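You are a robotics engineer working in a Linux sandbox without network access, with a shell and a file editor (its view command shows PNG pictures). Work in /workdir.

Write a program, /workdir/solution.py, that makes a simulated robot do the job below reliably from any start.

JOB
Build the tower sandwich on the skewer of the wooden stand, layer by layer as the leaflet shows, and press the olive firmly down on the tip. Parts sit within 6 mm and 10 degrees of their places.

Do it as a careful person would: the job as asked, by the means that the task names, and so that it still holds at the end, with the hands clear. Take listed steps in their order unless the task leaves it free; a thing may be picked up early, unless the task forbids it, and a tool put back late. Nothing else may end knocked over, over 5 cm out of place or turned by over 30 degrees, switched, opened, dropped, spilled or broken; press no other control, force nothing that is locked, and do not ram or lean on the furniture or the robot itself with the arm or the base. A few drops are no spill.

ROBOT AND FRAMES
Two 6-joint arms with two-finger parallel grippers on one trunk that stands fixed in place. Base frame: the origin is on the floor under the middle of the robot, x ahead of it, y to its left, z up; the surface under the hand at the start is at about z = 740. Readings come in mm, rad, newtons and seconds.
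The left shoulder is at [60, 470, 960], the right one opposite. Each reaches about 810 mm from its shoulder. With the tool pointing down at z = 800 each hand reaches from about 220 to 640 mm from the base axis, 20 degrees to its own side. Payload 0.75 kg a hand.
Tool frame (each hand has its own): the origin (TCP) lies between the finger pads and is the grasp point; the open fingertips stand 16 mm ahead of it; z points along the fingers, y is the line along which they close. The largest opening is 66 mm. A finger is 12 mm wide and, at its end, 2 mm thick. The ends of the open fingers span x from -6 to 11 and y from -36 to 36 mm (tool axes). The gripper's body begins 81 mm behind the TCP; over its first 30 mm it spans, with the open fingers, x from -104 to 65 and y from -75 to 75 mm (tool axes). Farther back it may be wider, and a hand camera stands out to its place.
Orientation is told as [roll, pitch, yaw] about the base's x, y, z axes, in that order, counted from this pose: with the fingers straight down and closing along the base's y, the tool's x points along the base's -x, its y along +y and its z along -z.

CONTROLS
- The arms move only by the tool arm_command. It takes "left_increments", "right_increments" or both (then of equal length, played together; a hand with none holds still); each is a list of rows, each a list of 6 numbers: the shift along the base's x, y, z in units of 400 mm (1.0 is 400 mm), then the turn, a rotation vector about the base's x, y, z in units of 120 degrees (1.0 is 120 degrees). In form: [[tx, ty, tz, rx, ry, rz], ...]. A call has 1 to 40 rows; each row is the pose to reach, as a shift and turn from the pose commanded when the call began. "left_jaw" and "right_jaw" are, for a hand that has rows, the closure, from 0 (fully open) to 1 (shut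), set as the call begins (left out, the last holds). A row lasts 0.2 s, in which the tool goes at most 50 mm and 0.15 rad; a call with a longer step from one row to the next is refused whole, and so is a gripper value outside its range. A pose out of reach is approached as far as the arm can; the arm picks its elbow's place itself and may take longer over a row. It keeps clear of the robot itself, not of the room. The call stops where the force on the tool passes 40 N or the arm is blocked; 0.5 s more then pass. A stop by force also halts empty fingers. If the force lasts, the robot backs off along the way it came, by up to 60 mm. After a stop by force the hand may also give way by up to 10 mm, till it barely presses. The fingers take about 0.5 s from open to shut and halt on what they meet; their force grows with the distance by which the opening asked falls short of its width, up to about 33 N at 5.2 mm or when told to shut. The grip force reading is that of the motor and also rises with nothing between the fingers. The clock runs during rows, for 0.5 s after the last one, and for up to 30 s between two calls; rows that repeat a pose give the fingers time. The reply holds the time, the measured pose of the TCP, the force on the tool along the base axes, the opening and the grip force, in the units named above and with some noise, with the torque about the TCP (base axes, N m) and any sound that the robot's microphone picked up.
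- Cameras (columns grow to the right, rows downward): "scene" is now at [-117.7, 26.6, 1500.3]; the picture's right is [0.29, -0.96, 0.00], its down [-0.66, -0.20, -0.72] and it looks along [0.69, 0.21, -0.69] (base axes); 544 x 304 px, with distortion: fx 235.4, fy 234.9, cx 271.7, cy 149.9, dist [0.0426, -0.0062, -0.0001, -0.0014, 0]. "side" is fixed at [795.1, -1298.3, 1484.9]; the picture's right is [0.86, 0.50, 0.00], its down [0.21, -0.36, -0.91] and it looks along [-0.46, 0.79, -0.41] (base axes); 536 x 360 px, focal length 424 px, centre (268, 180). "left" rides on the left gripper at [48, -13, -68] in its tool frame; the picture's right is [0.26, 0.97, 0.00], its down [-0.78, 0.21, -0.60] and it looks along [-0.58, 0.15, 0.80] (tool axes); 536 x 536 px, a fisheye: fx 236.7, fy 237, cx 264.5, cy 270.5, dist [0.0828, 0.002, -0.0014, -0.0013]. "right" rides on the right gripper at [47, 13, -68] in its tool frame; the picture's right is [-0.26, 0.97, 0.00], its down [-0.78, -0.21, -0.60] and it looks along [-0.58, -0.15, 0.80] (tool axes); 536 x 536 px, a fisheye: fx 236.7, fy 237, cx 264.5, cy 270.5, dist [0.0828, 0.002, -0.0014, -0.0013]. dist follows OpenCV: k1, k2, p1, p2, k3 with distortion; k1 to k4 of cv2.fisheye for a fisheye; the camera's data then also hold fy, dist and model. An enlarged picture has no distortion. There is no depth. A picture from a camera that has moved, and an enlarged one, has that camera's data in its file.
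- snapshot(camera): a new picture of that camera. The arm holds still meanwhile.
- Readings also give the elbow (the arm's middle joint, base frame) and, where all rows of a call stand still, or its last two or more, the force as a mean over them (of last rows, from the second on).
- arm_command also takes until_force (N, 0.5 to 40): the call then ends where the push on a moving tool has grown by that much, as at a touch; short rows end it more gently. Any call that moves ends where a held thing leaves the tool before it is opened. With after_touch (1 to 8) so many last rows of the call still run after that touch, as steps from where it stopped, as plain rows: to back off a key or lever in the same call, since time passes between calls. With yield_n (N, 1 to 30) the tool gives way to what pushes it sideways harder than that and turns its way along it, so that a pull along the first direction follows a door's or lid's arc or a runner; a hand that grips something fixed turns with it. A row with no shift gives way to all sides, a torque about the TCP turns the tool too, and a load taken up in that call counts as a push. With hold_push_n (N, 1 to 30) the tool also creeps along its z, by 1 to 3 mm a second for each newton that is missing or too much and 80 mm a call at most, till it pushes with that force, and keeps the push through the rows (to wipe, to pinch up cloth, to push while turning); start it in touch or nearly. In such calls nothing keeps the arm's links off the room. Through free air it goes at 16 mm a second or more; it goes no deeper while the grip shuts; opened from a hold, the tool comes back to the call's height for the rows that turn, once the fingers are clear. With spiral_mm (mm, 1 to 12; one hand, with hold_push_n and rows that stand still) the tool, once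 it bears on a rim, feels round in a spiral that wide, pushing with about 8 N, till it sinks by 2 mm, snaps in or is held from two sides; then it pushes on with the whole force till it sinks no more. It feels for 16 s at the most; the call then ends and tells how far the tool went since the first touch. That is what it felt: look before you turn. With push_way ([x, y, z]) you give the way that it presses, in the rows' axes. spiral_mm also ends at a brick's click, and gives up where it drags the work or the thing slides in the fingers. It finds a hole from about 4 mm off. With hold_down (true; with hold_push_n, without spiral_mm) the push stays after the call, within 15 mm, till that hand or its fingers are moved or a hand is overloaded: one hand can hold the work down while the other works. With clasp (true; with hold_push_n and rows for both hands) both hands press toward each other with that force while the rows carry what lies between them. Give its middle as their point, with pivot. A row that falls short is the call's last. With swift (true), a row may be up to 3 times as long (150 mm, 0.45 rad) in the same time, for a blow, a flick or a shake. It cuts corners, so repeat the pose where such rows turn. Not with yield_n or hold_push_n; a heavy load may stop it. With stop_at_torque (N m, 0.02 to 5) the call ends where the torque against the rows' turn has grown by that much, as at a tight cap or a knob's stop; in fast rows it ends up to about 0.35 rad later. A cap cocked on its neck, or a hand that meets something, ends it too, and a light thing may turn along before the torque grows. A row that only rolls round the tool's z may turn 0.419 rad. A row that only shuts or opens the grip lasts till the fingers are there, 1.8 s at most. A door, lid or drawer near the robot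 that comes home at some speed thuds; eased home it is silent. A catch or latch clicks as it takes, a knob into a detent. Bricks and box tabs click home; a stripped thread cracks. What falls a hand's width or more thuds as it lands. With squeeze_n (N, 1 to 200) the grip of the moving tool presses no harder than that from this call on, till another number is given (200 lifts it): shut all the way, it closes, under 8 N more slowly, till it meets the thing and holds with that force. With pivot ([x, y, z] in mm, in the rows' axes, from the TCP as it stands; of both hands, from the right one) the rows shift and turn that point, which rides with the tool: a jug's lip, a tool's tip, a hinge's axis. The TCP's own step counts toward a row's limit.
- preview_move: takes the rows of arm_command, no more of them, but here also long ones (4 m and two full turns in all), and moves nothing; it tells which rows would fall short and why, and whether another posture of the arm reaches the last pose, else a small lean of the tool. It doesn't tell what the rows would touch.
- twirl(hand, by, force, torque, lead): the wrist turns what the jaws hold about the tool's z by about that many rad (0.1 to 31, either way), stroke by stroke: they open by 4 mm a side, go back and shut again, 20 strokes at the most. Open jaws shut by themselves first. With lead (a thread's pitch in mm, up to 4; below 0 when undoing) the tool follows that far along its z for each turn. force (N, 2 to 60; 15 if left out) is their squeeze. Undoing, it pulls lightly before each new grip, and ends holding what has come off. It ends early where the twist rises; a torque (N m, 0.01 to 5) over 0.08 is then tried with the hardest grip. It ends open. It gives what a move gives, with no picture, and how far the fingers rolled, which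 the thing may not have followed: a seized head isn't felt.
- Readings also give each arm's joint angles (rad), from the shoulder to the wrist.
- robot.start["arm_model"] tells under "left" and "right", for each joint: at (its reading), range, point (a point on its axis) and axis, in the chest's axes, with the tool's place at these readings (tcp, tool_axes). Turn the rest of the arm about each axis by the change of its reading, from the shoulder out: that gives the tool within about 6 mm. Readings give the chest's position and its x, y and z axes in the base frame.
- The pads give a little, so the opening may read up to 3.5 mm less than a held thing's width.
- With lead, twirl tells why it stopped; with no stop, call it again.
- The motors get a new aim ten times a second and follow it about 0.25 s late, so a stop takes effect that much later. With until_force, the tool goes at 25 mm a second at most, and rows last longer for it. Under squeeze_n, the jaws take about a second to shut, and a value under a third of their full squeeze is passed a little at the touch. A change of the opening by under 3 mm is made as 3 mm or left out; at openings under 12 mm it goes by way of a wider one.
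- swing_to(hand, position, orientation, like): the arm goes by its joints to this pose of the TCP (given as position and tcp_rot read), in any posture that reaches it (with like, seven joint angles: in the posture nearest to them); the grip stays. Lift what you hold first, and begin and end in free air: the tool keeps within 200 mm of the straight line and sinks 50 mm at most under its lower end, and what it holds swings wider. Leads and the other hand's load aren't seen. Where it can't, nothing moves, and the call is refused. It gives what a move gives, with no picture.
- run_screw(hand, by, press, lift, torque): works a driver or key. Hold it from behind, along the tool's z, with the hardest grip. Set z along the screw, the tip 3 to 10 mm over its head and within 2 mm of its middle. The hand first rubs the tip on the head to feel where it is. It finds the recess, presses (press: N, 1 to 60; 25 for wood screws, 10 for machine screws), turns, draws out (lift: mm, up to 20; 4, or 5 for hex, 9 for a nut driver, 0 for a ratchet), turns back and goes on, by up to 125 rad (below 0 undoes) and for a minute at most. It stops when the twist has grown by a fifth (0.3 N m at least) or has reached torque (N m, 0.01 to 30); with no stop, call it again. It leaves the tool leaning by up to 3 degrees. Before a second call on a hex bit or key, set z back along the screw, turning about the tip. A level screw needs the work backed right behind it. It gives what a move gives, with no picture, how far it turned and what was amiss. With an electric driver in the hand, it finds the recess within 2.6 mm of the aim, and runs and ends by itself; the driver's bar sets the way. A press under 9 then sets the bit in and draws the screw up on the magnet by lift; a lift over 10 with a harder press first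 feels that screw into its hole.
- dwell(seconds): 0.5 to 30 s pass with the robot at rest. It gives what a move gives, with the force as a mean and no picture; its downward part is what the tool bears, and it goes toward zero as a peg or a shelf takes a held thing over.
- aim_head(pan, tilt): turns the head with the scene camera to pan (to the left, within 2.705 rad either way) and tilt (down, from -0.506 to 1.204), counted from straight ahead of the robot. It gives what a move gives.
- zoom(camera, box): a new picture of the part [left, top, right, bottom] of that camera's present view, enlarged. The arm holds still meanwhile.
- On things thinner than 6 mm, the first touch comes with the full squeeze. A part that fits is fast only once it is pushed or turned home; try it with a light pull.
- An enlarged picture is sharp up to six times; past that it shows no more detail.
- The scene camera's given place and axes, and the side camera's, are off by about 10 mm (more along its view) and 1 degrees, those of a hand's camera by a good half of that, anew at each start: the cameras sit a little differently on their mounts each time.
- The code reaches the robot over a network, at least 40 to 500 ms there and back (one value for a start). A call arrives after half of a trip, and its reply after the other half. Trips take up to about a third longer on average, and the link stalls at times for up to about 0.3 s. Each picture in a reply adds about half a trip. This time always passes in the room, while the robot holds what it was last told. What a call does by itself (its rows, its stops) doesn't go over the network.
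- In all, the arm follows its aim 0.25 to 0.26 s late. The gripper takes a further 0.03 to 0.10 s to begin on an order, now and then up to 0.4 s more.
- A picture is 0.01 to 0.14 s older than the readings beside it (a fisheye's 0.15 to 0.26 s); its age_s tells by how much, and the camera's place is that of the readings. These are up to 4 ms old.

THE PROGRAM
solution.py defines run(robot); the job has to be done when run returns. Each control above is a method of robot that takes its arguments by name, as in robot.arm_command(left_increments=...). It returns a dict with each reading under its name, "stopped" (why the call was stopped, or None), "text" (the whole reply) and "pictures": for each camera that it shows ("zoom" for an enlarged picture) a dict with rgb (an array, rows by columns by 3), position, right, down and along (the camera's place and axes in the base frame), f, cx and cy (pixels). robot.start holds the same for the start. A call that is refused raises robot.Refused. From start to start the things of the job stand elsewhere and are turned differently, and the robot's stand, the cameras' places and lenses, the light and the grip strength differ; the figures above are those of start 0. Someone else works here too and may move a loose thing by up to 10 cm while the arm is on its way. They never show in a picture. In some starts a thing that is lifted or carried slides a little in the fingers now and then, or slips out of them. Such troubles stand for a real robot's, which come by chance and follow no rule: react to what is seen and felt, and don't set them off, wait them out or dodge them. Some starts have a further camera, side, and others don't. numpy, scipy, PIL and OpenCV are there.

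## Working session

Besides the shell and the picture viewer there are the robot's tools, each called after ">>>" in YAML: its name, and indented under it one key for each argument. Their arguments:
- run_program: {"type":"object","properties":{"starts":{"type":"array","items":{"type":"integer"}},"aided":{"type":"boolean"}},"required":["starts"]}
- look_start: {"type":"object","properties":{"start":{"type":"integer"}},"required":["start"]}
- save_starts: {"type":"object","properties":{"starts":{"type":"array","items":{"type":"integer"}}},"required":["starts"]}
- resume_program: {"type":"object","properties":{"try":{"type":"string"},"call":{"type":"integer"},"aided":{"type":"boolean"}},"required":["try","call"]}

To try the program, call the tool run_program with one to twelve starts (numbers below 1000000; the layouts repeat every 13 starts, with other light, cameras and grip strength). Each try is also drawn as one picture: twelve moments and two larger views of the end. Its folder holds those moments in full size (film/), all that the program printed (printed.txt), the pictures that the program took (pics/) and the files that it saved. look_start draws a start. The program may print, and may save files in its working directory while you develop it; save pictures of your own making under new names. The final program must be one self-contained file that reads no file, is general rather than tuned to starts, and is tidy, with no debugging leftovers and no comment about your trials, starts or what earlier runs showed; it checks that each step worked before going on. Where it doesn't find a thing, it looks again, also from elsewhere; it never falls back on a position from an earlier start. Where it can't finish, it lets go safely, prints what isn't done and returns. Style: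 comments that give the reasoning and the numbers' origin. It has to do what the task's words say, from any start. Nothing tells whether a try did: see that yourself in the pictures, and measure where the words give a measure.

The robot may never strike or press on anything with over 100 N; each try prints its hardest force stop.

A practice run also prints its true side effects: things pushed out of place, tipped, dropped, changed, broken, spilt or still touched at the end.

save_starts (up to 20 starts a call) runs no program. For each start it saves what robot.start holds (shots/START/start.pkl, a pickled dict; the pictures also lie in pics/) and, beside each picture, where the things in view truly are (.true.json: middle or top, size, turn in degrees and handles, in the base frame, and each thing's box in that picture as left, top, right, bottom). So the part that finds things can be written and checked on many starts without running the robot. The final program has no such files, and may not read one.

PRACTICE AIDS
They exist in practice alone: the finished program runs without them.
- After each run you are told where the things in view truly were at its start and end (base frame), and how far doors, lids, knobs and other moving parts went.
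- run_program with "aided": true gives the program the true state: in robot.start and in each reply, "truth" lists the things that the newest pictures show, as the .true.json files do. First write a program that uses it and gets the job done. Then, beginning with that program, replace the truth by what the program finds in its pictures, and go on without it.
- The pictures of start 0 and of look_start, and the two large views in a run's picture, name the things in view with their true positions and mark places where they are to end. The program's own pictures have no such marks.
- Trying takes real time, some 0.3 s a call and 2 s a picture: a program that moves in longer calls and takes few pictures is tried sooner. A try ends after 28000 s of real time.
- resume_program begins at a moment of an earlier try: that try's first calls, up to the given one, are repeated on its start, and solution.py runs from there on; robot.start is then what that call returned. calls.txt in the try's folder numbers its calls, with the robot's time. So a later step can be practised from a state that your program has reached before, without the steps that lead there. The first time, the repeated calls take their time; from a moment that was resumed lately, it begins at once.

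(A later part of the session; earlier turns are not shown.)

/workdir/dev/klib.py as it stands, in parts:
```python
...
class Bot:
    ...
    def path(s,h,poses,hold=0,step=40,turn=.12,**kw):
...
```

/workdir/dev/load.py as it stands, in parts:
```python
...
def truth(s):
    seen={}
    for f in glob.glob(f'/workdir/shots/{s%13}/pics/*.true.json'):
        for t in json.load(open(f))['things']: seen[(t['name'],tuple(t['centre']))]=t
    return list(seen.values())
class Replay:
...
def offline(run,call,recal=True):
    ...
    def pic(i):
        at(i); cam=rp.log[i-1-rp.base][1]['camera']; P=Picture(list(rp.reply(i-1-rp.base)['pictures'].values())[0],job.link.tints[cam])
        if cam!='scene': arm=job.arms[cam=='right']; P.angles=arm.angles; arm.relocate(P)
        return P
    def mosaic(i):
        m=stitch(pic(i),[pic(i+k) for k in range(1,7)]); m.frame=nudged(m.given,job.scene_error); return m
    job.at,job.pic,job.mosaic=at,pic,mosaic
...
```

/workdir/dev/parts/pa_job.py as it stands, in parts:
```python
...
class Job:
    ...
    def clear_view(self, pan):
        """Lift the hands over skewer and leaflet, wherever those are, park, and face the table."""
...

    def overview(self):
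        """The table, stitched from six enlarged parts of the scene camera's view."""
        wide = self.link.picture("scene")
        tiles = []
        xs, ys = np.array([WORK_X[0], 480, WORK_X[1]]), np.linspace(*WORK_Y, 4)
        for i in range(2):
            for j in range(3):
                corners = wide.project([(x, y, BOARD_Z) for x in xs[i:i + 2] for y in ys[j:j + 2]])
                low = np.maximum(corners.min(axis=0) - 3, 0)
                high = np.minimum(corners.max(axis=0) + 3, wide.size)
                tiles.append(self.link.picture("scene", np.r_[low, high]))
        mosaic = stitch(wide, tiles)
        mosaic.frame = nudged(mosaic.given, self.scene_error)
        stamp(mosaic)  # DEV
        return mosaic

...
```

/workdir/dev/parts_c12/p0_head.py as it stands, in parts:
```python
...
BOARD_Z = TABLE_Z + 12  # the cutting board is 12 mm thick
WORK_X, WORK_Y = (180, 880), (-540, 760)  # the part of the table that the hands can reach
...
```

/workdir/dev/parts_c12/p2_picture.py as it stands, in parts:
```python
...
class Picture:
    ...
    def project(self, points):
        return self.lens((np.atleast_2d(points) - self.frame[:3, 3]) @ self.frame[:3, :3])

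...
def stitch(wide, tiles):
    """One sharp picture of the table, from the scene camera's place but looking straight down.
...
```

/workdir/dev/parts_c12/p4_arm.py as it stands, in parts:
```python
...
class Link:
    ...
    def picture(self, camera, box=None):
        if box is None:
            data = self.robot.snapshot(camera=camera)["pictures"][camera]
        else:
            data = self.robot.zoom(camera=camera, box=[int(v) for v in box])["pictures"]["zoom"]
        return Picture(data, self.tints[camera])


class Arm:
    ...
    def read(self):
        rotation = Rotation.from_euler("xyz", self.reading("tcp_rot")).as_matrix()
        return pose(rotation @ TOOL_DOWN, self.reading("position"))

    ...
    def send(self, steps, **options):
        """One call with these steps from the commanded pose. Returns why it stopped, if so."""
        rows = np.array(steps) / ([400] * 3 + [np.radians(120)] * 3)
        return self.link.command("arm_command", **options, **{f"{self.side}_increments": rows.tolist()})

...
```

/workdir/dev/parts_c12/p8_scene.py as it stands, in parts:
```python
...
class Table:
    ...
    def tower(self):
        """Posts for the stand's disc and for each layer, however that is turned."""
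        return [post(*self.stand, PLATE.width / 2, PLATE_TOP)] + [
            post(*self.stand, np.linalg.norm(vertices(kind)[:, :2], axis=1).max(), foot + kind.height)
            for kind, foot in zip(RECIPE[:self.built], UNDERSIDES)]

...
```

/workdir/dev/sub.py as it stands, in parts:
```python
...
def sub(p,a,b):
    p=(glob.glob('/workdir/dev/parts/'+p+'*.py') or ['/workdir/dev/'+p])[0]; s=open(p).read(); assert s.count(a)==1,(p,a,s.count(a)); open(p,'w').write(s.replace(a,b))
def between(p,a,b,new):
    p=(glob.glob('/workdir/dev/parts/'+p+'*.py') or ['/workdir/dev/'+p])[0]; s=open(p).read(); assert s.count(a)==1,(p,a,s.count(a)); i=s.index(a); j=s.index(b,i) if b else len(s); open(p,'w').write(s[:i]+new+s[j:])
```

```bash
cd /workdir && awk '$2>1430 && $2<1800 {print $1,$2,$4}' runs/052_start1001/calls.txt | tr '\n' ';' | sed 's/arm_command/A/g; s/snapshot/S/g; s/zoom/Z/g'; cat dev/mont.py
```

```text
759 1431.4 A;760 1433.3 A;761 1434.6 A;762 1436.3 A;763 1437.8 A;764 1442.0 A;765 1442.2 S;766 1442.5 Z;767 1442.8 Z;768 1443.3 Z;769 1443.6 Z;770 1444.0 Z;771 1444.3 Z;772 1453.7 A;773 1453.8 Z;774 1455.5 A;775 1457.6 A;776 1460.3 A;777 1461.7 A;778 1461.9 Z;779 1466.2 A;780 1466.4 Z;781 1468.4 A;782 1468.6 Z;783 1470.5 A;784 1472.9 A;785 1473.1 Z;786 1475.2 A;787 1477.3 A;788 1479.0 A;789 1480.7 A;790 1482.3 A;791 1488.9 A;792 1490.2 A;793 1490.4 S;794 1490.7 Z;795 1491.0 Z;796 1491.3 Z;797 1491.7 Z;798 1492.0 Z;799 1492.3 Z;800 1498.2 A;801 1498.4 Z;802 1500.0 A;803 1501.9 A;804 1505.1 A;805 1506.5 A;806 1506.8 Z;807 1510.2 A;808 1510.4 Z;809 1512.7 A;810 1512.9 Z;811 1515.0 A;812 1516.5 A;813 1518.0 A;814 1520.1 A;815 1520.3 Z;816 1522.2 A;817 1523.9 A;818 1525.2 A;819 1526.9 A;820 1528.4 A;821 1532.8 A;822 1533.0 S;823 1533.3 Z;824 1533.6 Z;825 1533.9 Z;826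 1534.3 Z;827 1534.6 Z;828 1534.9 Z;829 1544.3 A;830 1544.6 Z;831 1546.2 A;832 1548.3 A;833 1551.2 A;834 1552.5 A;835 1552.7 Z;836 1555.8 A;837 1555.9 Z;838 1558.2 A;839 1558.5 Z;840 1560.6 A;841 1562.1 A;842 1563.7 A;843 1565.2 A;844 1567.3 A;845 1567.5 Z;846 1569.6 A;847 1571.5 A;848 1573.2 A;849 1575.0 A;850 1576.7 A;851 1582.7 A;852 1585.0 A;853 1585.3 S;854 1585.6 Z;855 1585.9 Z;856 1586.2 Z;857 1586.5 Z;858 1586.8 Z;859 1587.2 Z;860 1595.5 A;861 1597.0 A;862 1597.2 Z;863 1598.6 A;864 1600.7 A;865 1603.4 A;866 1604.7 A;867 1604.9 Z;868 1608.0 A;869 1608.2 Z;870 1610.7 A;871 1610.9 Z;872 1613.0 A;873 1615.0 A;874 1615.3 Z;875 1616.9 A;876 1618.4 A;877 1620.5 A;878 1622.3 A;879 1623.8 A;880 1629.4 A;881 1630.7 A;882 1630.9 S;883 1631.2 Z;884 1631.5 Z;885 1631.8 Z;886 1632.2 Z;887 1632.5 Z;888 1632.8 Z;889 1639.0 A;890 1639.2 S;891 1643.6 A;892 1643.8 S;893 1652.6 A;894 1652.9 S;895 1659.1 A;896 1664.7 A;897 1664.9 S;898 1671.8 A;899 1672.0 S;900 1675.8 A;901 1676.1 S;902 1683.5 A;903 1687.7 A;904 1687.9 S;905 1692.7 A;906 1692.9 S;907 1697.5 A;908 1697.7 S;909 1706.4 A;910 1706.6 S;911 1715.6 A;912 1715.8 S;913 1720.9 A;914 1721.1 S;915 1724.9 A;916 1727.5 A;917 1727.8 S;918 1730.9 A;919 1731.2 S;920 1738.9 A;921 1739.1 S;922 1748.4 A;923 1748.7 S;924 1752.5 A;925 1752.7 S;926 1760.6 A;927 1760.8 S;928 1765.3 A;929 1765.7 S;930 1766.0 Z;931 1766.3 Z;932 1766.7 Z;933 1767.0 Z;934 1767.3 Z;935 1767.6 Z;936 1775.0 A;937 1775.2 S;938 1779.0 A;939 1779.2 S;940 1786.2 A;941 1786.4 S;942 1792.1 A;943 1797.3 A;944 1797.5 S;import sys
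from PIL import Image, ImageDraw
import os
def mont(files,out,cols=3,size=536,rot=False):
    n=len(files); rows=(n+cols-1)//cols
    ims=[Image.open(f).convert('RGB') for f in files]
    H=max(int(im.height*size/im.width) for im in ims)
    W=Image.new('RGB',(size*cols,H*rows))
    for i,(f,im) in enumerate(zip(files,ims)):
        im=im.resize((size,int(im.height*size/im.width)),Image.LANCZOS)
        if rot: im=im.rotate(180)
        d=ImageDraw.Draw(im); d.rectangle([0,0,110,12],fill=(0,0,0)); d.text((2,1),os.path.basename(f)[:-4],fill=(255,255,0))
        W.paste(im,((i%cols)*size,(i//cols)*H))
    W.save(out)
if __name__=='__main__':
    a=sys.argv[1:]; cols=3; size=536; rot=False
    while a[0].startswith('-'):
        if a[0]=='-c': cols=int(a[1]); a=a[2:]
        elif a[0]=='-s': size=int(a[1]); a=a[2:]
        elif a[0]=='-r': rot=True; a=a[1:]
    mont(a,'/workdir/dev/out/m.png',cols,size,rot)
```

```bash
cd /workdir/runs/052_start1001/pics && python3 /workdir/dev/mont.py -c 4 -s 330 855_zoom.png 858_zoom.png 862_zoom.png 867_zoom.png 869_zoom.png 871_zoom.png 874_zoom.png 884_zoom.png 887_zoom.png 882_scene.png 931_zoom.png 934_zoom.png
```

```text
Traceback (most recent call last):
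  File "/workdir/dev/mont.py", line 21, in <module>
    mont(a,'/workdir/dev/out/m.png',cols,size,rot)
    ~~~~^^^^^^^^^^^^^^^^^^^^^^^^^^^^^^^^^^^^^^^^^^
  File "/workdir/dev/mont.py", line 6, in mont
    ims=[Image.open(f).convert('RGB') for f in files]
         ~~~~~~~~~~^^^
FileNotFoundError: [Errno 2] No such file or directory: '858_zoom.png'
```

```bash
cd /workdir/runs/052_start1001/pics && ls | grep png | sort -n | awk -F_ '$1>810 && $1<945' | tr '\n' ' '
```

```text
812_scene.png 813_zoom.png 814_zoom.png 815_zoom.png 816_zoom.png 817_zoom.png 818_zoom.png 820_zoom.png 825_zoom.png 827_zoom.png 829_zoom.png 832_zoom.png 840_scene.png 841_zoom.png 842_zoom.png 843_zoom.png 844_zoom.png 845_zoom.png 846_zoom.png 848_zoom.png 853_zoom.png 855_zoom.png 857_zoom.png 862_zoom.png 869_scene.png 870_zoom.png 871_zoom.png 872_zoom.png 873_zoom.png 874_zoom.png 875_zoom.png 877_zoom.png 882_zoom.png 884_zoom.png 886_zoom.png 892_zoom.png 900_scene.png 901_zoom.png 902_zoom.png 903_zoom.png 904_zoom.png 905_zoom.png 906_zoom.png 909_zoom.png 914_zoom.png 916_zoom.png 918_zoom.png 921_zoom.png 929_scene.png 930_zoom.png 931_zoom.png 932_zoom.png 933_zoom.png 934_zoom.png 935_zoom.png 937_left.png 939_left.png 941_left.png 944_right.png 
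```

```bash
cd /workdir/runs/052_start1001/pics && python3 /workdir/dev/mont.py -c 4 -s 330 902_zoom.png 905_zoom.png 909_zoom.png 914_zoom.png 916_zoom.png 918_zoom.png 921_zoom.png 929_scene.png 931_zoom.png 934_zoom.png 892_zoom.png 886_zoom.png
```

```text
(no output)
```

View /workdir/dev/out/m.png

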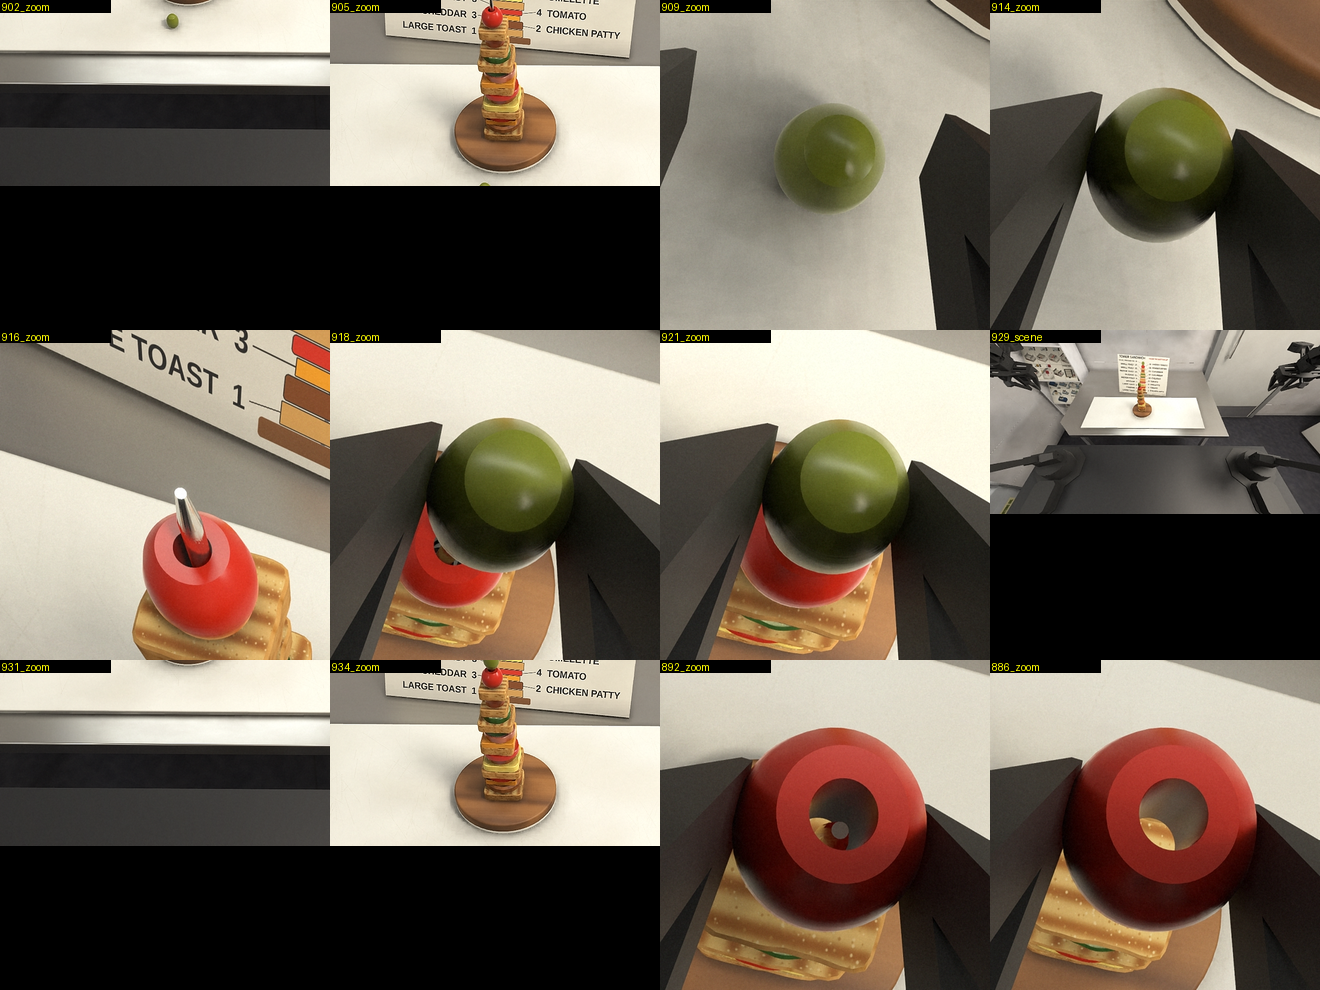

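```bash
cd /workdir && cat dev/parts/p0_head.py dev/parts/p2_picture.py; grep -n "WORK_X\|WORK_Y" dev/parts/*
```

```text
"""Build the tower sandwich on the skewer. Lengths are in mm, angles in rad."""

from collections import Counter, namedtuple
from copy import copy
from functools import cache, cached_property, partial

import cv2
import numpy as np
from scipy import ndimage
from scipy.optimize import least_squares, linear_sum_assignment
from scipy.spatial.transform import Rotation

TABLE_Z = 740.0  # given with the job
BOARD_Z = TABLE_Z + 12  # the cutting board is 12 mm thick
WORK_X, WORK_Y = (180, 880), (-540, 760)  # the part of the table that the hands can reach

# Sizes and colours of the things, measured in the cameras' pictures. A thing is a square with
# rounded corners (round where corner = width / 2) whose upper and lower edges are rounded off
# by `bevel` = (across, along its hole). Colour is hue in degrees, saturation, and brightness
# relative to the board.
Kind = namedtuple("Kind", "name width height corner bevel colour")
LARGE_TOAST = Kind("large toast", 54.3, 12, 6.5, (1.2, 1), (33.5, 0.57, 0.83))
MEDIUM_TOAST = Kind("medium toast", 44.6, 12, 5.5, (1.2, 1), (33.5, 0.57, 0.83))
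SMALL_TOAST = Kind("small toast", 33.8, 12, 4, (1.2, 1), (33.5, 0.57, 0.83))
PATTY = Kind("chicken patty", 53.5, 13, 26.75, (6, 2.5), (25, 0.64, 0.66))
CHEDDAR = Kind("cheddar", 44, 9, 3, (0.7, 0.5), (34.5, 0.76, 1.08))
TOMATO = Kind("tomato", 49.5, 9, 24.75, (1, 1), (8.5, 0.74, 0.96))
OMELETTE = Kind("omelette", 48.5, 11, 8, (2, 2), (49, 0.52, 1.06))
SAUSAGE = Kind("sausage", 41.6, 10, 20.8, (1, 1), (10, 0.37, 1.0))
CUCUMBER = Kind("cucumber", 36.6, 9, 18.3, (1, 0.7), (82, 0.25, 1.0))
FRANKFURTER = Kind("frankfurter", 24, 16, 12, (1, 1), (14.5, 0.61, 0.66))
CHERRY = Kind("cherry tomato", 26, 22, 13, (5, 11), (4, 0.8, 0.75))
OLIVE = Kind("olive", 19.3, 27, 9.65, (3.7, 13.5), (67, 0.59, 0.51))
PLATE = Kind("stand", 150, 16, 75, (3, 2), (26.5, 0.53, 0.62))  # the stand's wooden disc
PLATE_TOP = BOARD_Z + 20
TIP_Z = BOARD_Z + 245

# The leaflet's layers, from the bottom up.
RECIPE = [LARGE_TOAST, PATTY, CHEDDAR, TOMATO, LARGE_TOAST, OMELETTE, SAUSAGE, TOMATO,
          MEDIUM_TOAST, CHEDDAR, SAUSAGE, CUCUMBER, MEDIUM_TOAST, CUCUMBER, SMALL_TOAST,
          FRANKFURTER, SMALL_TOAST, CHERRY, OLIVE]
# The height of each layer's underside. The olive's blind hole takes the tip's last 12.5 mm.
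UNDERSIDES = np.cumsum([PLATE_TOP] + [kind.height for kind in RECIPE[:-1]], dtype=float)
UNDERSIDES[-1] = TIP_Z - 12.5


class Trouble(Exception):
    """A step that did not work."""


# ---------------------------------------------------------------- pictures

def tint_of(rgb):
    """A camera's colour cast: board, table and walls are all grey or white."""
    pixels = rgb.reshape(-1, 3).astype(float)
    pixels = pixels[(pixels.min(axis=1) > 80) & (pixels.max(axis=1) < 245)]
    tint = np.median(pixels / pixels.mean(axis=1, keepdims=True), axis=0)
    return tint.astype(np.float32)


class Picture:
    """A picture without colour cast, with its lens and the camera's pose."""

    def __init__(self, data, tint):
        rgb = data["rgb"].astype(np.float32)
        # Burnt-out white has lost the cast, so it must not be corrected.
        burnt = np.clip((rgb.max(axis=2, keepdims=True) - 245) / 10, 0, 1)
        burnt *= np.clip((rgb.min(axis=2, keepdims=True) - 200) / 20, 0, 1)
        self.rgb = rgb / tint * (1 - burnt) + burnt * rgb.mean(axis=2, keepdims=True)
        u, _, vt = np.linalg.svd(np.array([data["right"], data["down"], data["along"]]).T)
        self.given = pose(u @ vt, data["position"])  # as the robot believes it
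        self.frame = self.given  # as calibrated
        self.focal = np.array([data["f"], data.get("fy", data["f"])])
        self.centre = np.array([data["cx"], data["cy"]])
        self.model = data.get("model")
        self.dist = np.array(data.get("dist", []), float)
        self.size = np.array(self.rgb.shape[1::-1])

    def lens(self, local):
        """Pixels of points in the camera's own axes."""
        if self.model == "fisheye":
            radius = np.hypot(local[:, 0], local[:, 1]) + 1e-9
            theta = np.arctan2(radius, local[:, 2])
            bent = theta * np.polyval(np.r_[self.dist[::-1], 1], theta ** 2)
            flat = local[:, :2] * (bent / radius)[:, None]
        else:
            flat = local[:, :2] / np.maximum(local[:, 2:], 1e-3)
            if self.model == "radial":
                flat = cv2.projectPoints(np.c_[flat, np.ones(len(flat))], np.zeros(3),
                                         np.zeros(3), np.eye(3), self.dist)[0][:, 0]
        return flat * self.focal + self.centre

    def project(self, points):
        return self.lens((np.atleast_2d(points) - self.frame[:3, 3]) @ self.frame[:3, :3])

    def bearings(self, pixels):
        """Unit rays of pixels in the camera's own axes."""
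        flat = (np.atleast_2d(pixels) - self.centre) / self.focal
        if self.model == "fisheye":
            theta = bent = np.linalg.norm(flat, axis=1) + 1e-9
            for _ in range(12):
                theta = bent / np.polyval(np.r_[self.dist[::-1], 1], theta ** 2)
            return np.c_[flat * (np.sin(theta) / bent)[:, None], np.cos(theta)]
        if self.model == "radial":
            flat = cv2.undistortPoints(flat[:, None], np.eye(3), self.dist)[:, 0]
        return unit(np.c_[flat, np.ones(len(flat))])

    def rays(self, pixels):
        return self.bearings(pixels) @ self.frame[:3, :3].T

    def on_level(self, pixels, height):
        """Where the pixels' rays meet a level plane."""
        rays, eye = self.rays(pixels), self.frame[:3, 3]
        return eye + rays * ((height - eye[2]) / np.minimum(rays[:, 2:], -1e-6))

    def shows(self, pixels, margin=0):
        inside = np.all((pixels >= margin) & (pixels <= self.size - 1 - margin), axis=1)
        if self.model == "fisheye":  # its image circle ends about 285 px from the middle
            inside &= np.linalg.norm(pixels - self.centre, axis=1) < 280 - margin
        return inside

    def sample(self, pixels, image=None):
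        """Interpolated values at an array of pixels whose last axis is (column, row)."""
        grid = np.asarray(pixels, np.float32)
        grid = grid if grid.ndim == 3 else grid[None]
        values = cv2.remap(self.rgb if image is None else image, grid[..., 0], grid[..., 1],
                           cv2.INTER_LINEAR, borderMode=cv2.BORDER_REPLICATE)
        return values if np.ndim(pixels) == 3 else values[0]

    @cached_property
    def smooth(self):
        return cv2.GaussianBlur(self.rgb, (0, 0), 0.8)

    @cached_property
    def tinge(self):
        """How coloured each pixel is: over 1 for food and wood, next to 0 for board, steel,
        shadows and the robot.

        Blurred reflections in the steel reach a saturation of 0.2 and the palest warm food has
        0.3. Cucumber is paler still, but nothing else on the table is green.
        """
        red, green, blue = np.moveaxis(self.smooth, 2, 0)
        top = np.maximum(red, green) + 40  # damps the grain of dark parts
        return np.maximum((red - np.minimum(green, blue)) / 0.235,
                          (green - (red + blue) / 2) / 0.07) / top

    @cached_property
    def vivid(self):
        return ndimage.binary_opening(self.tinge > 1, np.ones((3, 3)))

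    @cached_property
    def white(self):
        """Brightness of the board, the brightest large thing in view."""
        return np.percentile(self.rgb.mean(axis=2), 90)

    def hue_apart(self, hue):
        """By how many degrees each pixel's hue differs from this one."""
        return np.abs((cv2.cvtColor(self.smooth, cv2.COLOR_RGB2HSV)[..., 0] - hue + 180) % 360 - 180)

    def changes(self, earlier):
        """Mask of what has changed since a picture of the same view. The two most alike
        neighbours in the tower differ by a quarter in brightness or in one colour."""
        ratio = np.log((self.smooth + 20) / (earlier.smooth + 20))
        ratio -= np.median(ratio[::4, ::4], axis=(0, 1))  # the exposure isn't steady
        return np.abs(ratio).max(axis=2) > 0.12


def glare_in(mosaic):
    """Where a lamp whitens a glossy top, and so would cut a piece in two. Unlike the shaded gap
    between two pieces, such a gap in the colour is as bright as any part of the board nearby."""
    disc = cv2.getStructuringElement(cv2.MORPH_ELLIPSE, (21, 21))
    gaps = cv2.morphologyEx(np.uint8(mosaic.vivid), cv2.MORPH_CLOSE, disc) > 0
    value = np.uint8(mosaic.smooth.max(axis=2).clip(0, 510) / 2)
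    board = ndimage.maximum_filter(cv2.medianBlur(value, 41), 101)
    pale = ndimage.binary_opening((value >= board) | (mosaic.tinge > 0.6), np.ones((3, 3)))
    seeds = ndimage.binary_opening(gaps & pale & ~mosaic.vivid, np.ones((3, 3)))
    return ndimage.binary_dilation(seeds, iterations=12, mask=pale)


def stitch(wide, tiles):
    """One sharp picture of the table, from the scene camera's place but looking straight down.

    At the table one pixel is one millimetre. The tiles' exposure is matched to the wide view.
    """
    eye = wide.given[:3, 3]
    size = (WORK_Y[1] - WORK_Y[0], WORK_X[1] - WORK_X[0])
    mosaic = Picture({"rgb": np.zeros((size[1], size[0], 3)), "position": eye,
                      "right": [0, -1, 0], "down": [-1, 0, 0], "along": [0, 0, -1],
                      "f": eye[2] - BOARD_Z, "cx": WORK_Y[1] - eye[1], "cy": WORK_X[1] - eye[0]},
                     np.ones(3, np.float32))
    columns, rows = np.meshgrid(np.arange(size[0]), np.arange(size[1]))
    rays = mosaic.rays(np.c_[columns.ravel(), rows.ravel()])
    coarse = wide.lens(rays.reshape(*rows.shape, 3)[::10, ::10].reshape(-1, 3) @ wide.given[:3, :3])
    total, weights = np.zeros_like(mosaic.rgb), np.zeros(rows.shape, np.float32)
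    for tile in tiles:
        pixels = tile.lens(rays @ tile.given[:3, :3]).reshape(*rows.shape, 2)
        weight = np.clip(np.minimum(pixels, tile.size - 1 - pixels).min(axis=2) - 1, 0, 40)
        warped = tile.sample(pixels)
        shared = weight[::10, ::10].ravel() > 0
        if shared.any():
            level = wide.sample(coarse[shared]).sum(axis=1) + 1
            gain = np.median(level / (warped[::10, ::10].reshape(-1, 3)[shared].sum(axis=1) + 1))
            total += warped * (gain * weight[..., None])
            weights += weight
    mosaic.rgb = (total / np.maximum(weights, 1e-3)[..., None]).astype(np.float32)
    mosaic.vivid = mosaic.vivid | glare_in(mosaic)
    return mosaic
dev/parts/p0_head.py:15:WORK_X, WORK_Y = (180, 880), (-540, 760)  # the part of the table that the hands can reach
dev/parts/p2_picture.py:138:    size = (WORK_Y[1] - WORK_Y[0], WORK_X[1] - WORK_X[0])
dev/parts/p2_picture.py:141:                      "f": eye[2] - BOARD_Z, "cx": WORK_Y[1] - eye[1], "cy": WORK_X[1] - eye[0]},
dev/parts/p8_scene.py:127:            if (WORK_X[0] < spot[0] < WORK_X[1] and WORK_Y[0] < spot[1] < WORK_Y[1]
dev/parts/pa_job.py:46:        ahead = np.array([470, np.mean(WORK_Y), BOARD_Z]) - eye
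dev/parts/pa_job.py:54:        xs, ys = np.array([WORK_X[0], 480, WORK_X[1]]), np.linspace(*WORK_Y, 4)
```

```bash
cd /workdir && cat dev/parts/p6_table.py; ls shots | tr '\n' ' '
```

```text
# ---------------------------------------------------------------- the table

def strongest_edge(grey, picture, origin, heading, offsets, half_length, sweep, height):
    """Search lines on the table, across `heading`, for a fall in brightness along it.

    Returns the best heading for each offset and the median fall along that line.
    """
    falls = []
    headings = heading + np.arange(-sweep, sweep + 1e-6, 0.005)
    for angle in headings:
        ahead, along = turn(2, angle).T[:2]
        grid = (np.r_[origin[:2], height] + offsets[:, None, None] * ahead
                + np.linspace(-half_length, half_length, 41)[:, None] * along)
        before, after = (picture.sample(picture.project((grid + side * ahead).reshape(-1, 3))
                                        .reshape(len(offsets), -1, 2), grey) for side in (-2, 2))
        falls.append(np.median(before - after, axis=1))
    return headings[np.argmax(falls, axis=0)], np.max(falls, axis=0)


def find_board(mosaic, inside):
    """The board as a box: going out from a point on it, the first long fall in brightness."""
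    grey, middle, yaw, halves = mosaic.smooth.mean(axis=2), np.r_[inside[:2], 0], 0.0, []
    for quarter, half_length in ((0, 250), (1, 110)):
        reach = []
        for heading in (yaw + quarter * np.pi / 2, yaw + quarter * np.pi / 2 + np.pi):
            offsets = np.arange(20.0, 640)
            headings, falls = strongest_edge(grey, mosaic, middle, heading, offsets, half_length,
                                             0 if reach or quarter else 0.15, BOARD_Z)
            first = np.argmax(falls > min(0.1 * mosaic.white, 0.7 * falls.max()))
            best = first + np.argmax(falls[first:first + 12])
            reach.append(offsets[best])
            if not quarter and len(reach) == 1:
                yaw = headings[best]
        middle = middle + turn(2, yaw)[:, quarter] * (reach[0] - reach[1]) / 2
        halves.append(sum(reach) / 2)
    return Box(*middle[:2], yaw, *halves, 0, BOARD_Z)


def find_leaflet(mosaic, blobs):
    """The leaflet as boxes, from the tower printed in its middle and its lower edge."""
    towers = [b for b in blobs if b.area > 2500 and b.depth.max() < 45
              and (b.window[0].start < 15 or len(b.mask) > 110)]
    if not towers:
        return []
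    tower = max(towers, key=lambda blob: blob.area)
    rim = mosaic.on_level(np.argwhere(tower.mask)[:, ::-1] + tower.corner, TABLE_Z)
    foot = rim[rim[:, 0] < rim[:, 0].min() + 20].mean(axis=0)
    offsets = np.arange(5.0, 70)
    headings, falls = strongest_edge(mosaic.smooth.mean(axis=2), mosaic, foot, np.pi, offsets,
                                     170, 0.5, TABLE_Z)
    yaw = headings[np.argmax(falls)] - np.pi
    back = turn(2, yaw)[:, 0]
    foot = foot - back * offsets[np.argmax(falls)]
    # A tent card 430 mm wide and 300 mm high whose face leans back by 100 mm: five steps.
    return [Box(*(foot + back * 110)[:2], yaw, 110 - 20 * step, 220, 0, TABLE_Z + 60 * (step + 1))
            for step in range(5)]


def grain_of(mosaic, stand, hidden):
    """Heading of the wood's grain: the lines along which the disc's brightness is most even."""
    span = np.arange(-68.0, 69)
    offsets = np.stack(np.meshgrid(span, span), axis=-1)
    spots = place(pose(position=(*stand, PLATE_TOP)), np.pad(offsets.reshape(-1, 2), ((0, 0), (0, 1))))
    pixels = mosaic.project(spots).reshape(offsets.shape)
    skewer = mosaic.project([(*stand, PLATE_TOP), (*stand, TIP_Z)])
    across = unit(skewer[1] - skewer[0])[::-1] * [1, -1]
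    wood = ((np.linalg.norm(offsets, axis=2) < 68) & (np.abs((pixels - skewer[0]) @ across) > 7)
            & (mosaic.sample(pixels, np.float32(hidden)) == 0))
    values = mosaic.sample(pixels).mean(axis=2) * wood
    # What changes more slowly than over 4 mm is shadow, not grain.
    shadow = ndimage.gaussian_filter(values, 4) / (ndimage.gaussian_filter(1.0 * wood, 4) + 1e-6)
    offsets, values = offsets[wood], np.clip(values - shadow, -5, 5)[wood]
    headings, contrasts = np.radians(np.arange(0, 180, 0.5)), []
    for heading in headings:
        line = np.round(offsets @ [-np.sin(heading), np.cos(heading)] / 2).astype(int) + 34
        means = np.bincount(line, values) / np.maximum(np.bincount(line), 1)
        contrasts.append(np.var(means[line]))
    return headings[np.argmax(contrasts)] + 0.03  # the grain slants by 2 degrees to the stand's axes


# ---------------------------------------------------------------- hole and tip

def ring(radius, level=0.0, count=32):
    """Points of a circle round the z axis, and their outward directions."""
    outward = turn(2, np.arange(count) * 2 * np.pi / count)[:, :, 0]
    return outward * radius + level * UP, outward


def match_edges(picture, plane, points, outward, weights, reach, window=None, sharp=0.3):
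    """The shift along a plane's x and y that lays an outline best on the picture's edges, and
    how well it then fits (0: no better than chance, 1: perfectly).

    Points and directions are in the plane's frame. The outline is wanted on an edge where its
    weight is above zero, and off any edge where it is below. A window gives the half axes of an
    ellipse outside of which no edge counts. A change by the share `sharp` in a mm is a clear edge.
    """
    pitch = 0.15
    eye = place(np.linalg.inv(plane), picture.frame[None, :3, 3])[0]
    flat = (eye + (points - eye) * eye[2] / (eye[2] - points[:, 2:]))[:, :2]
    low = flat.min(axis=0) - reach
    xs, ys = (np.arange(a, b + 1, pitch) for a, b in zip(low, flat.max(axis=0) + reach))
    grid = np.stack([*np.meshgrid(xs, ys, indexing="ij"), np.zeros((len(xs), len(ys)))], axis=-1)
    pixels = picture.project(place(plane, grid.reshape(-1, 3))).reshape(len(xs), len(ys), 2)
    shade = np.log(picture.sample(pixels, picture.smooth) + 20)
    slopes = np.stack([ndimage.gaussian_filter(shade, (0.8, 0.8, 0), order=order) / pitch
                       for order in ((1, 0, 0), (0, 1, 0))], axis=-1)
    if window is not None:
        slopes[np.linalg.norm(grid[..., :2] / window, axis=2) > 1] = 0
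    size = np.round(2 * np.array(reach) / pitch).astype(int) + 1
    scores = np.zeros(size)
    corners = np.round((flat - flat.min(axis=0)) / pitch).astype(int)
    for (i, j), (x, y), weight in zip(corners, unit(outward[:, :2]), weights):
        # Any clear edge counts alike, however strong; edges in the wrong direction are texture.
        turned = slopes[i:i + size[0], j:j + size[1]] @ np.float32([[x, -y], [y, x]])
        across, along = np.moveaxis(np.tanh(np.linalg.norm(turned, axis=2) / sharp), 2, 0)
        scores += weight * (across - 0.6 * along * (weight > 0))
    scores = ndimage.gaussian_filter(scores / weights[weights > 0].sum(), 0.7)
    global SC; SC = scores  # DEV
    shifts = np.moveaxis(np.indices(size), 0, 2) * pitch - reach
    # Of fits that are about equally good, the smaller shift is the likelier.
    best = np.unravel_index(np.argmax(scores - 0.07 * np.sum((shifts / reach) ** 2, axis=2)), size)
    return shifts[best], scores[best]


def sight_hole(picture, piece, squash, leeway):
    """A held piece's pose after the place of its hole in a picture, and how clear that is.

    The hole is 8 mm wide and ringed by a chamfer of 10.6 mm, or by the rim of the cherry tomato's
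    flat of 16 mm. Like the whole piece it is squashed by the grip, along the piece's y.
    """
    scale, chamfer = np.array([1, squash, 1]), chamfer_of(piece.kind)
    (outer, outward), (inner, _) = ring((5.3 if chamfer else 8) * scale), ring(4 * scale, -chamfer)
    frame = piece.frame
    for reach in ((leeway, 4), (1, 1)):  # the second time with the perspective put right
        top = frame @ pose(position=UP * piece.kind.height / 2)
        shift, clarity = match_edges(picture, top, np.r_[outer, inner], np.r_[outward, outward] / scale,
                                     np.repeat([0.7, 1], len(outer)), reach)
        frame = frame @ pose(position=(*shift, 0))
    return Piece(piece.kind, frame), clarity


def sight_outline(picture, piece, squash, leeway):
    """The same for a piece that shows no hole, after its outline."""
    eye = place(np.linalg.inv(piece.frame), picture.frame[None, :3, 3])[0]
    points = vertices(piece.kind) * [1, squash, 1]
    flat = eye + (points - eye) * eye[2] / (eye[2] - points[:, 2:])
    outward = ring(1)[1]
    rim = flat[np.argmax(flat @ outward.T, axis=0)]
    shift, clarity = match_edges(picture, piece.frame, rim, outward, np.ones(len(rim)), (leeway, 3))
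    return Piece(piece.kind, piece.frame @ pose(position=(*shift, 0))), clarity


def sight_swing(picture, piece, squash):
    """The pose after the piece's swing between the pads, and how clear that is. It shows in where
    the hole's lower end is seen, against a plain ground, within its upper one."""
    depth = piece.kind.height - 2 * chamfer_of(piece.kind)
    mouth = piece.frame @ pose(position=UP * depth / 2)
    points, outward = ring(4 * np.array([1, squash, 1]), -depth)
    eye = place(np.linalg.inv(mouth), picture.frame[None, :3, 3])[0]
    far = outward @ unit(eye * [1, 1, 0]) < -0.5  # the upper rim hides the rest
    shift, clarity = match_edges(picture, mouth, points[far], outward[far], np.ones(far.sum()),
                                 (0.3 * depth, 0.15 * depth), window=(3.5, 3.5 * squash), sharp=0.8)
    # Only a ball can also swing sideways.
    swing = np.array([shift[1] * (piece.kind is CHERRY), -shift[0], 0]) * (1 / depth + 1 / eye[2])
    return Piece(piece.kind, mouth @ pose(from_rotvec(swing)) @ pose(position=-UP * depth / 2)), clarity


def sight_tip(picture, near, leeway):
    """The skewer's x and y from a picture taken aslant from above, and how clear that is.

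    Chrome mirrors the room, so only its shape tells: a shaft 5 mm thick that narrows over its
    last 8 mm to a flat of 2.2 mm. An outline has calm outside it, unlike the streaks within.
    """
    for reach in (leeway, 1):
        across = unit(np.cross(np.r_[near, 0] - picture.frame[:3, 3], UP))
        depths = np.tile(np.arange(2.0, 17), 2)[:, None]
        sides = np.repeat([across, -across], len(depths) // 2, axis=0)
        shaft = sides * np.minimum(1.1 + 1.4 * depths / 8, 2.5) - depths * UP
        flat, round_ = ring(1.1, count=16)
        beyond = round_ @ np.cross(UP, across) > 0
        calm, calm_way = np.r_[shaft, flat[beyond]], np.r_[sides, round_[beyond]]
        weights = np.r_[np.ones(len(shaft) + len(flat)), np.full(len(calm), -0.5)]
        shift, clarity = match_edges(picture, pose(position=(*near, TIP_Z)),
                                     np.r_[shaft, flat, calm + 0.8 * calm_way],
                                     np.r_[sides, round_, calm_way], weights, (reach, reach), sharp=0.6)
        near = near + shift
    return near, clarity
0 1 10 11 12 2 200 201 202 203 204 205 206 207 208 209 210 211 212 213 214 215 216 217 218 3 37 4 5 6 7 8 9 
```

```bash
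cd /workdir && cat runs/052_start1001/pics/000_scene.json | head -40 | tr -d '\n '; echo; cat > dev/t72.py <<'E'
exec(open('/workdir/dev/load.py').read())
stands={s:[t['centre'] for t in truth(s) if 'stand' in t['name']][0] for s in range(13)}
print(stands)
rows=[]
for d in sorted(glob.glob('/workdir/runs/*_start*')):
    s=int(d.split('start')[1]); fs=sorted(glob.glob(d+'/pics/*_scene.json'),key=lambda f:int(os.path.basename(f).split('_')[0]))
    if len(fs)<2: continue
    e=np.array(json.load(open(fs[1]))['position']); st=np.array(stands[s%13][:2])
    top=e[:2]+(st-e[:2])*(e[2]-752)/(e[2]-1012)
    rows.append((top[0],top[1],s,*e,*st))
rows=sorted(set(tuple(np.round(r)) for r in rows))
for r in rows[-25:]+rows[:3]: print(np.array(r))
a=np.array(rows); print(len(a),a.min(0),a.max(0))
E
python3 dev/t72.py
```

```text
{"position":[-117.6,5.6,1494.6],"right":[0.0624,-0.9981,0.0],"down":[-0.7347,-0.0459,-0.6768],"along":[0.6755,0.0422,-0.7362],"f":201.3,"cx":271.7,"cy":149.9,"fy":200.9,"dist":[0.0426,-0.0062,-0.0001,-0.0014,0],"model":"radial","age_s":0.02}
{0: [515.0, 106.0, 874.0], 1: [384.0, 118.0, 874.0], 2: [450.0, 90.0, 874.0], 3: [450.0, 90.0, 874.0], 4: [438.0, 41.0, 874.0], 5: [434.0, 127.0, 874.0], 6: [450.0, -2.0, 874.0], 7: [450.0, 90.0, 874.0], 8: [442.0, 95.0, 874.0], 9: [500.0, 140.0, 874.0], 10: [450.0, 190.0, 874.0], 11: [404.0, 54.0, 874.0], 12: [470.0, 19.0, 874.0]}
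[ 792.   29.  805. -121.   -0. 1489.  470.   19.]
[ 793.   29.   12. -122.   -0. 1488.  470.   19.]
[ 793.   29.  701. -122.    0. 1489.  470.   19.]
[ 794.   29.  623. -122.   -0. 1488.  470.   19.]
[ 795.   29.  311. -123.   -0. 1487.  470.   19.]
[ 795.   29.  506. -123.    0. 1487.  470.   19.]
[ 839.  216.  516. -122.   -0. 1489.  500.  140.]
[ 839.  217.  802. -119.    0. 1486.  500.  140.]
[ 840.  216.  321. -122.   -0. 1488.  500.  140.]
[ 840.  217.    9. -122.   -0. 1488.  500.  140.]
[ 840.  217.  308. -122.   -0. 1488.  500.  140.]
[ 841.  209.  412. -123.   13. 1488.  500.  140.]
[ 841.  217.  503. -123.    0. 1487.  500.  140.]
[ 861.  164.  312. -121.    0. 1490.  515.  106.]
[ 862.  164.  507. -122.   -0. 1489.  515.  106.]
[ 863.  164.   26. -122.    0. 1488.  515.  106.]
[ 863.  164.  130. -123.    0. 1488.  515.  106.]
[ 863.  164.  702. -122.   -0. 1488.  515.  106.]
[ 863.  164.  806. -122.    0. 1488.  515.  106.]
[ 863.  164. 1001. -122.   -0. 1488.  515.  106.]
[ 864.  164.   13. -123.    0. 1487.  515.  106.]
[ 864.  164.   52. -123.    0. 1488.  515.  106.]
[ 864.  164.  520. -123.    0. 1487.  515.  106.]
[ 864.  169.  403. -123.   -8. 1488.  515.  106.]
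[ 865.  164.  624. -123.    0. 1487.  515.  106.]
[ 658.  182.    1. -120.    0. 1491.  384.  118.]
[ 659.  182.  703. -121.   -0. 1490.  384.  118.]
[ 659.  182.  807. -121.    0. 1490.  384.  118.]
116 [ 658.   -3.    1. -124.   -8. 1482.  384.   -2.] [ 865.  298. 1007. -118.   13. 1491.  515.  190.]
```

```bash
cd /workdir && cat > dev/e1.py <<'E'
exec(open('/workdir/dev/sub.py').read())
sub('p0','''WORK_X, WORK_Y = (180, 880), (-540, 760)  # the part of the table that the hands can reach
''','''WORK_X, WORK_Y = (180, 880), (-540, 760)  # the part of the table that the hands can reach
FAR_X = 1060  # seen from the head, a tower at the limit of reach covers the table up to here
''')
sub('p2','size = (WORK_Y[1] - WORK_Y[0], WORK_X[1] - WORK_X[0])','size = (WORK_Y[1] - WORK_Y[0], FAR_X - WORK_X[0])')
sub('p2','"cy": WORK_X[1] - eye[0]}','"cy": FAR_X - eye[0]}')
between('pa','    def overview(self):','        mosaic = stitch(wide, tiles)','''    def overview(self):
        """The table, stitched from six enlarged parts of the scene camera's view, and a seventh
        for the top of the tower."""
        wide = self.link.picture("scene")
        xs, ys = np.array([WORK_X[0], 480, WORK_X[1]]), np.linspace(*WORK_Y, 4)
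        parts = [(xs[i:i + 2], ys[j:j + 2]) for i in range(2) for j in range(3)]
        tiles = []
        for part in parts + [((WORK_X[1], FAR_X), (WORK_Y[0] + 250, WORK_Y[1] - 200))]:
            corners = wide.project([(x, y, BOARD_Z) for x in part[0] for y in part[1]])
            low = np.maximum(corners.min(axis=0) - 3, 0)
            high = np.minimum(corners.max(axis=0) + 3, wide.size)
            tiles.append(self.link.picture("scene", np.r_[low, high]))
''')
E
cat dev/sub.py; python3 dev/e1.py; sed -n 48,70p dev/parts/pa_job.py; cat dev/build.sh; cat dev/rec.py; ls dev/exp*
```

```text
import glob
def sub(p,a,b):
    p=(glob.glob('/workdir/dev/parts/'+p+'*.py') or ['/workdir/dev/'+p])[0]; s=open(p).read(); assert s.count(a)==1,(p,a,s.count(a)); open(p,'w').write(s.replace(a,b))
def between(p,a,b,new):
    p=(glob.glob('/workdir/dev/parts/'+p+'*.py') or ['/workdir/dev/'+p])[0]; s=open(p).read(); assert s.count(a)==1,(p,a,s.count(a)); i=s.index(a); j=s.index(b,i) if b else len(s); open(p,'w').write(s[:i]+new+s[j:])
        self.link.command("dwell", seconds=0.5)

    def overview(self):
        """The table, stitched from six enlarged parts of the scene camera's view, and a seventh
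        for the top of the tower."""
        wide = self.link.picture("scene")
        xs, ys = np.array([WORK_X[0], 480, WORK_X[1]]), np.linspace(*WORK_Y, 4)
        parts = [(xs[i:i + 2], ys[j:j + 2]) for i in range(2) for j in range(3)]
        tiles = []
        for part in parts + [((WORK_X[1], FAR_X), (WORK_Y[0] + 250, WORK_Y[1] - 200))]:
            corners = wide.project([(x, y, BOARD_Z) for x in part[0] for y in part[1]])
            low = np.maximum(corners.min(axis=0) - 3, 0)
            high = np.minimum(corners.max(axis=0) + 3, wide.size)
            tiles.append(self.link.picture("scene", np.r_[low, high]))
        mosaic = stitch(wide, tiles)
        mosaic.frame = nudged(mosaic.given, self.scene_error)
        stamp(mosaic)  # DEV
        return mosaic

    def survey(self):
        for arm in self.arms:
            self.park(arm, self.table.boxes())
        snap(self)  # DEV
#!/bin/bash
# build.sh [experiment.py] : dev build with recorder;  build.sh final : clean build
cd /workdir
if [ "$1" = final ]; then cat dev/parts/p*.py | grep -v '# DEV$' > solution.py
else cat dev/parts/p*.py $1 dev/rec.py > solution.py; fi
python3 -m py_compile solution.py


# ---- DEV recorder
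import pickle, traceback, time, os
np.set_printoptions(precision=2, suppress=True, linewidth=200)
class Rec:
    def __init__(s, robot):
        s._r = robot; s.start = robot.start; s.Refused = robot.Refused; s.log = []; s.t = Counter(); s.states = []; s.base = 0
    def __getattr__(s, name):
        def f(**kw):
            t = time.time(); r = getattr(s._r, name)(**kw); s.t[name] += time.time() - t
            c = {k: v for k, v in r.items()}
            if c.get("pictures"):
                c["pictures"] = {k: dict(v, rgb=cv2.imencode(".png", v["rgb"])[1]) for k, v in c["pictures"].items()}
            with open("rec.stream", "ab") as out: pickle.dump((name, kw, c), out)
            s.log.append(0)
            if r.get("stopped"): note("  [%s stopped: %s]" % (name, r["stopped"]))
            for k in r:
                if "out of reach" in k: note("  [short: %s]" % str(r[k])[:150])
            for l in r["text"].split("\n"):
                if "sound" in l or "hear" in l: note("  [%s]" % l)
            return r
        return f
def snap(job):
    t = job.table
    REC.states.append(dict(call=len(REC.log) + REC.base, scene=job.scene_error, arms=[(a.errors, a.lead, a.held and (a.held.kind.name, a.held.frame)) for a in job.arms],
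        stand=t.stand, grain=t.grain, board=tuple(t.board), leaflet=[tuple(b) for b in t.leaflet], layers=t.built, pieces=[(p.kind.name, p.frame) for p in t.pieces], view=t.view and getattr(t.view, "call", None)))
    dump_state()
def dump_state():
    pickle.dump(dict(start=REC.start, states=REC.states, base=REC.base), open("state.pkl", "wb"))
def restore(job, st):
    kinds = {k.name: k for k in RECIPE}; t = job.table
    job.scene_error = st["scene"]
    for a, (e, l, h) in zip(job.arms, st["arms"]): a.errors, a.lead, a.held = e if len(e) > 17 else np.r_[e[:10], 0, 0, e[10], 0, 0, e[11:]], l, h and Piece(kinds[h[0]], h[1])
    t.stand, t.grain, t.board, t.leaflet = st["stand"], st["grain"], Box(*st["board"]), [Box(*b) for b in st["leaflet"]]
    t.built = st["layers"]; t.pieces = [Piece(kinds[n], f) for n, f in st["pieces"]]
def read_rec(run):
    if os.path.exists("/workdir/runs/%s/rec.pkl" % run): return pickle.load(open("/workdir/runs/%s/rec.pkl" % run, "rb"))
    d = pickle.load(open("/workdir/runs/%s/state.pkl" % run, "rb")); d["log"] = []
    with open("/workdir/runs/%s/rec.stream" % run, "rb") as f:
        while True:
            try: d["log"].append(pickle.load(f))
            except Exception: return d
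def resumed(robot, run, call):
    d = pickle.load(open("/workdir/runs/%s/state.pkl" % run, "rb")); now = robot.start
    robot.start = d["start"]; robot.base = call; job = Job(robot); job.link.readings = now
    st = [s for s in d["states"] if s["call"] <= call][-1]; restore(job, st)
    if st.get("view"):
        r = read_rec(st["view"][0]); i = st["view"][1] - r["base"] - 1
        ps = [Picture(dict(v, rgb=cv2.imdecode(v["rgb"], 1)), job.link.tints["scene"]) for l in r["log"][i:i + 7] for v in l[2]["pictures"].values()]
        m = job.table.view = stitch(ps[0], ps[1:]); m.frame = nudged(m.given, job.scene_error); m.call = st["view"]
    return job
_run = run
def run(robot):
    global REC
    REC = r = Rec(robot); t = time.time(); dump_state()
    try: _run(r)
    except Exception: traceback.print_exc(file=__import__("sys").stdout)
    finally:
        dump_state()
        print("real %.0f s" % (time.time() - t), {k: round(v) for k, v in r.t.items()}, "cpu %.0f" % time.process_time(), "MB", __import__("resource").getrusage(0).ru_maxrss // 1024)
def note(*a):
    with open("log.txt", "a") as f: print("%4d" % (len(REC.log) + REC.base), *a, file=f)
def stamp(m): m.call = (os.path.basename(os.getcwd()), len(REC.log) + REC.base - 6)
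def trace(): note(traceback.format_exc().strip().split("\n")[-1], "<", " ".join("%s:%d" % (f.name, f.lineno) for f in traceback.extract_tb(__import__("sys").exc_info()[2])[1:]))
def heading_of(frame): return np.arctan2(frame[1, 0], frame[0, 0])
dev/exp_drop.py
dev/exp_lying.py
dev/exp_off.py
dev/exp_pan.py
dev/exp_push.py
dev/exp_push2.py
dev/exp_res.py
dev/exp_shove.py
dev/exp_twist.py
```

```bash
cd /workdir && cat > dev/e2.py <<'E'
exec(open('/workdir/dev/sub.py').read())
sub('rec.py','REC.base - 6)','REC.base - 7)')
sub('rec.py','for l in r["log"][i:i + 7] for v','for l in r["log"][i:i + 8] if l[0] in ("zoom", "snapshot") for v')
sub('load.py','[pic(i+k) for k in range(1,7)]','[pic(i+k) for k in range(1,8) if i+k-1-rp.base<len(rp.log) and rp.log[i+k-1-rp.base][0]=="zoom"]')
E
python3 dev/e2.py
cat > dev/exp_view.py <<'E'


def run(robot):
    job = Job(robot)
    job.clear_view(0.0)
    job.overview()
E
dev/build.sh dev/exp_view.py
```

```text
(no output)
```

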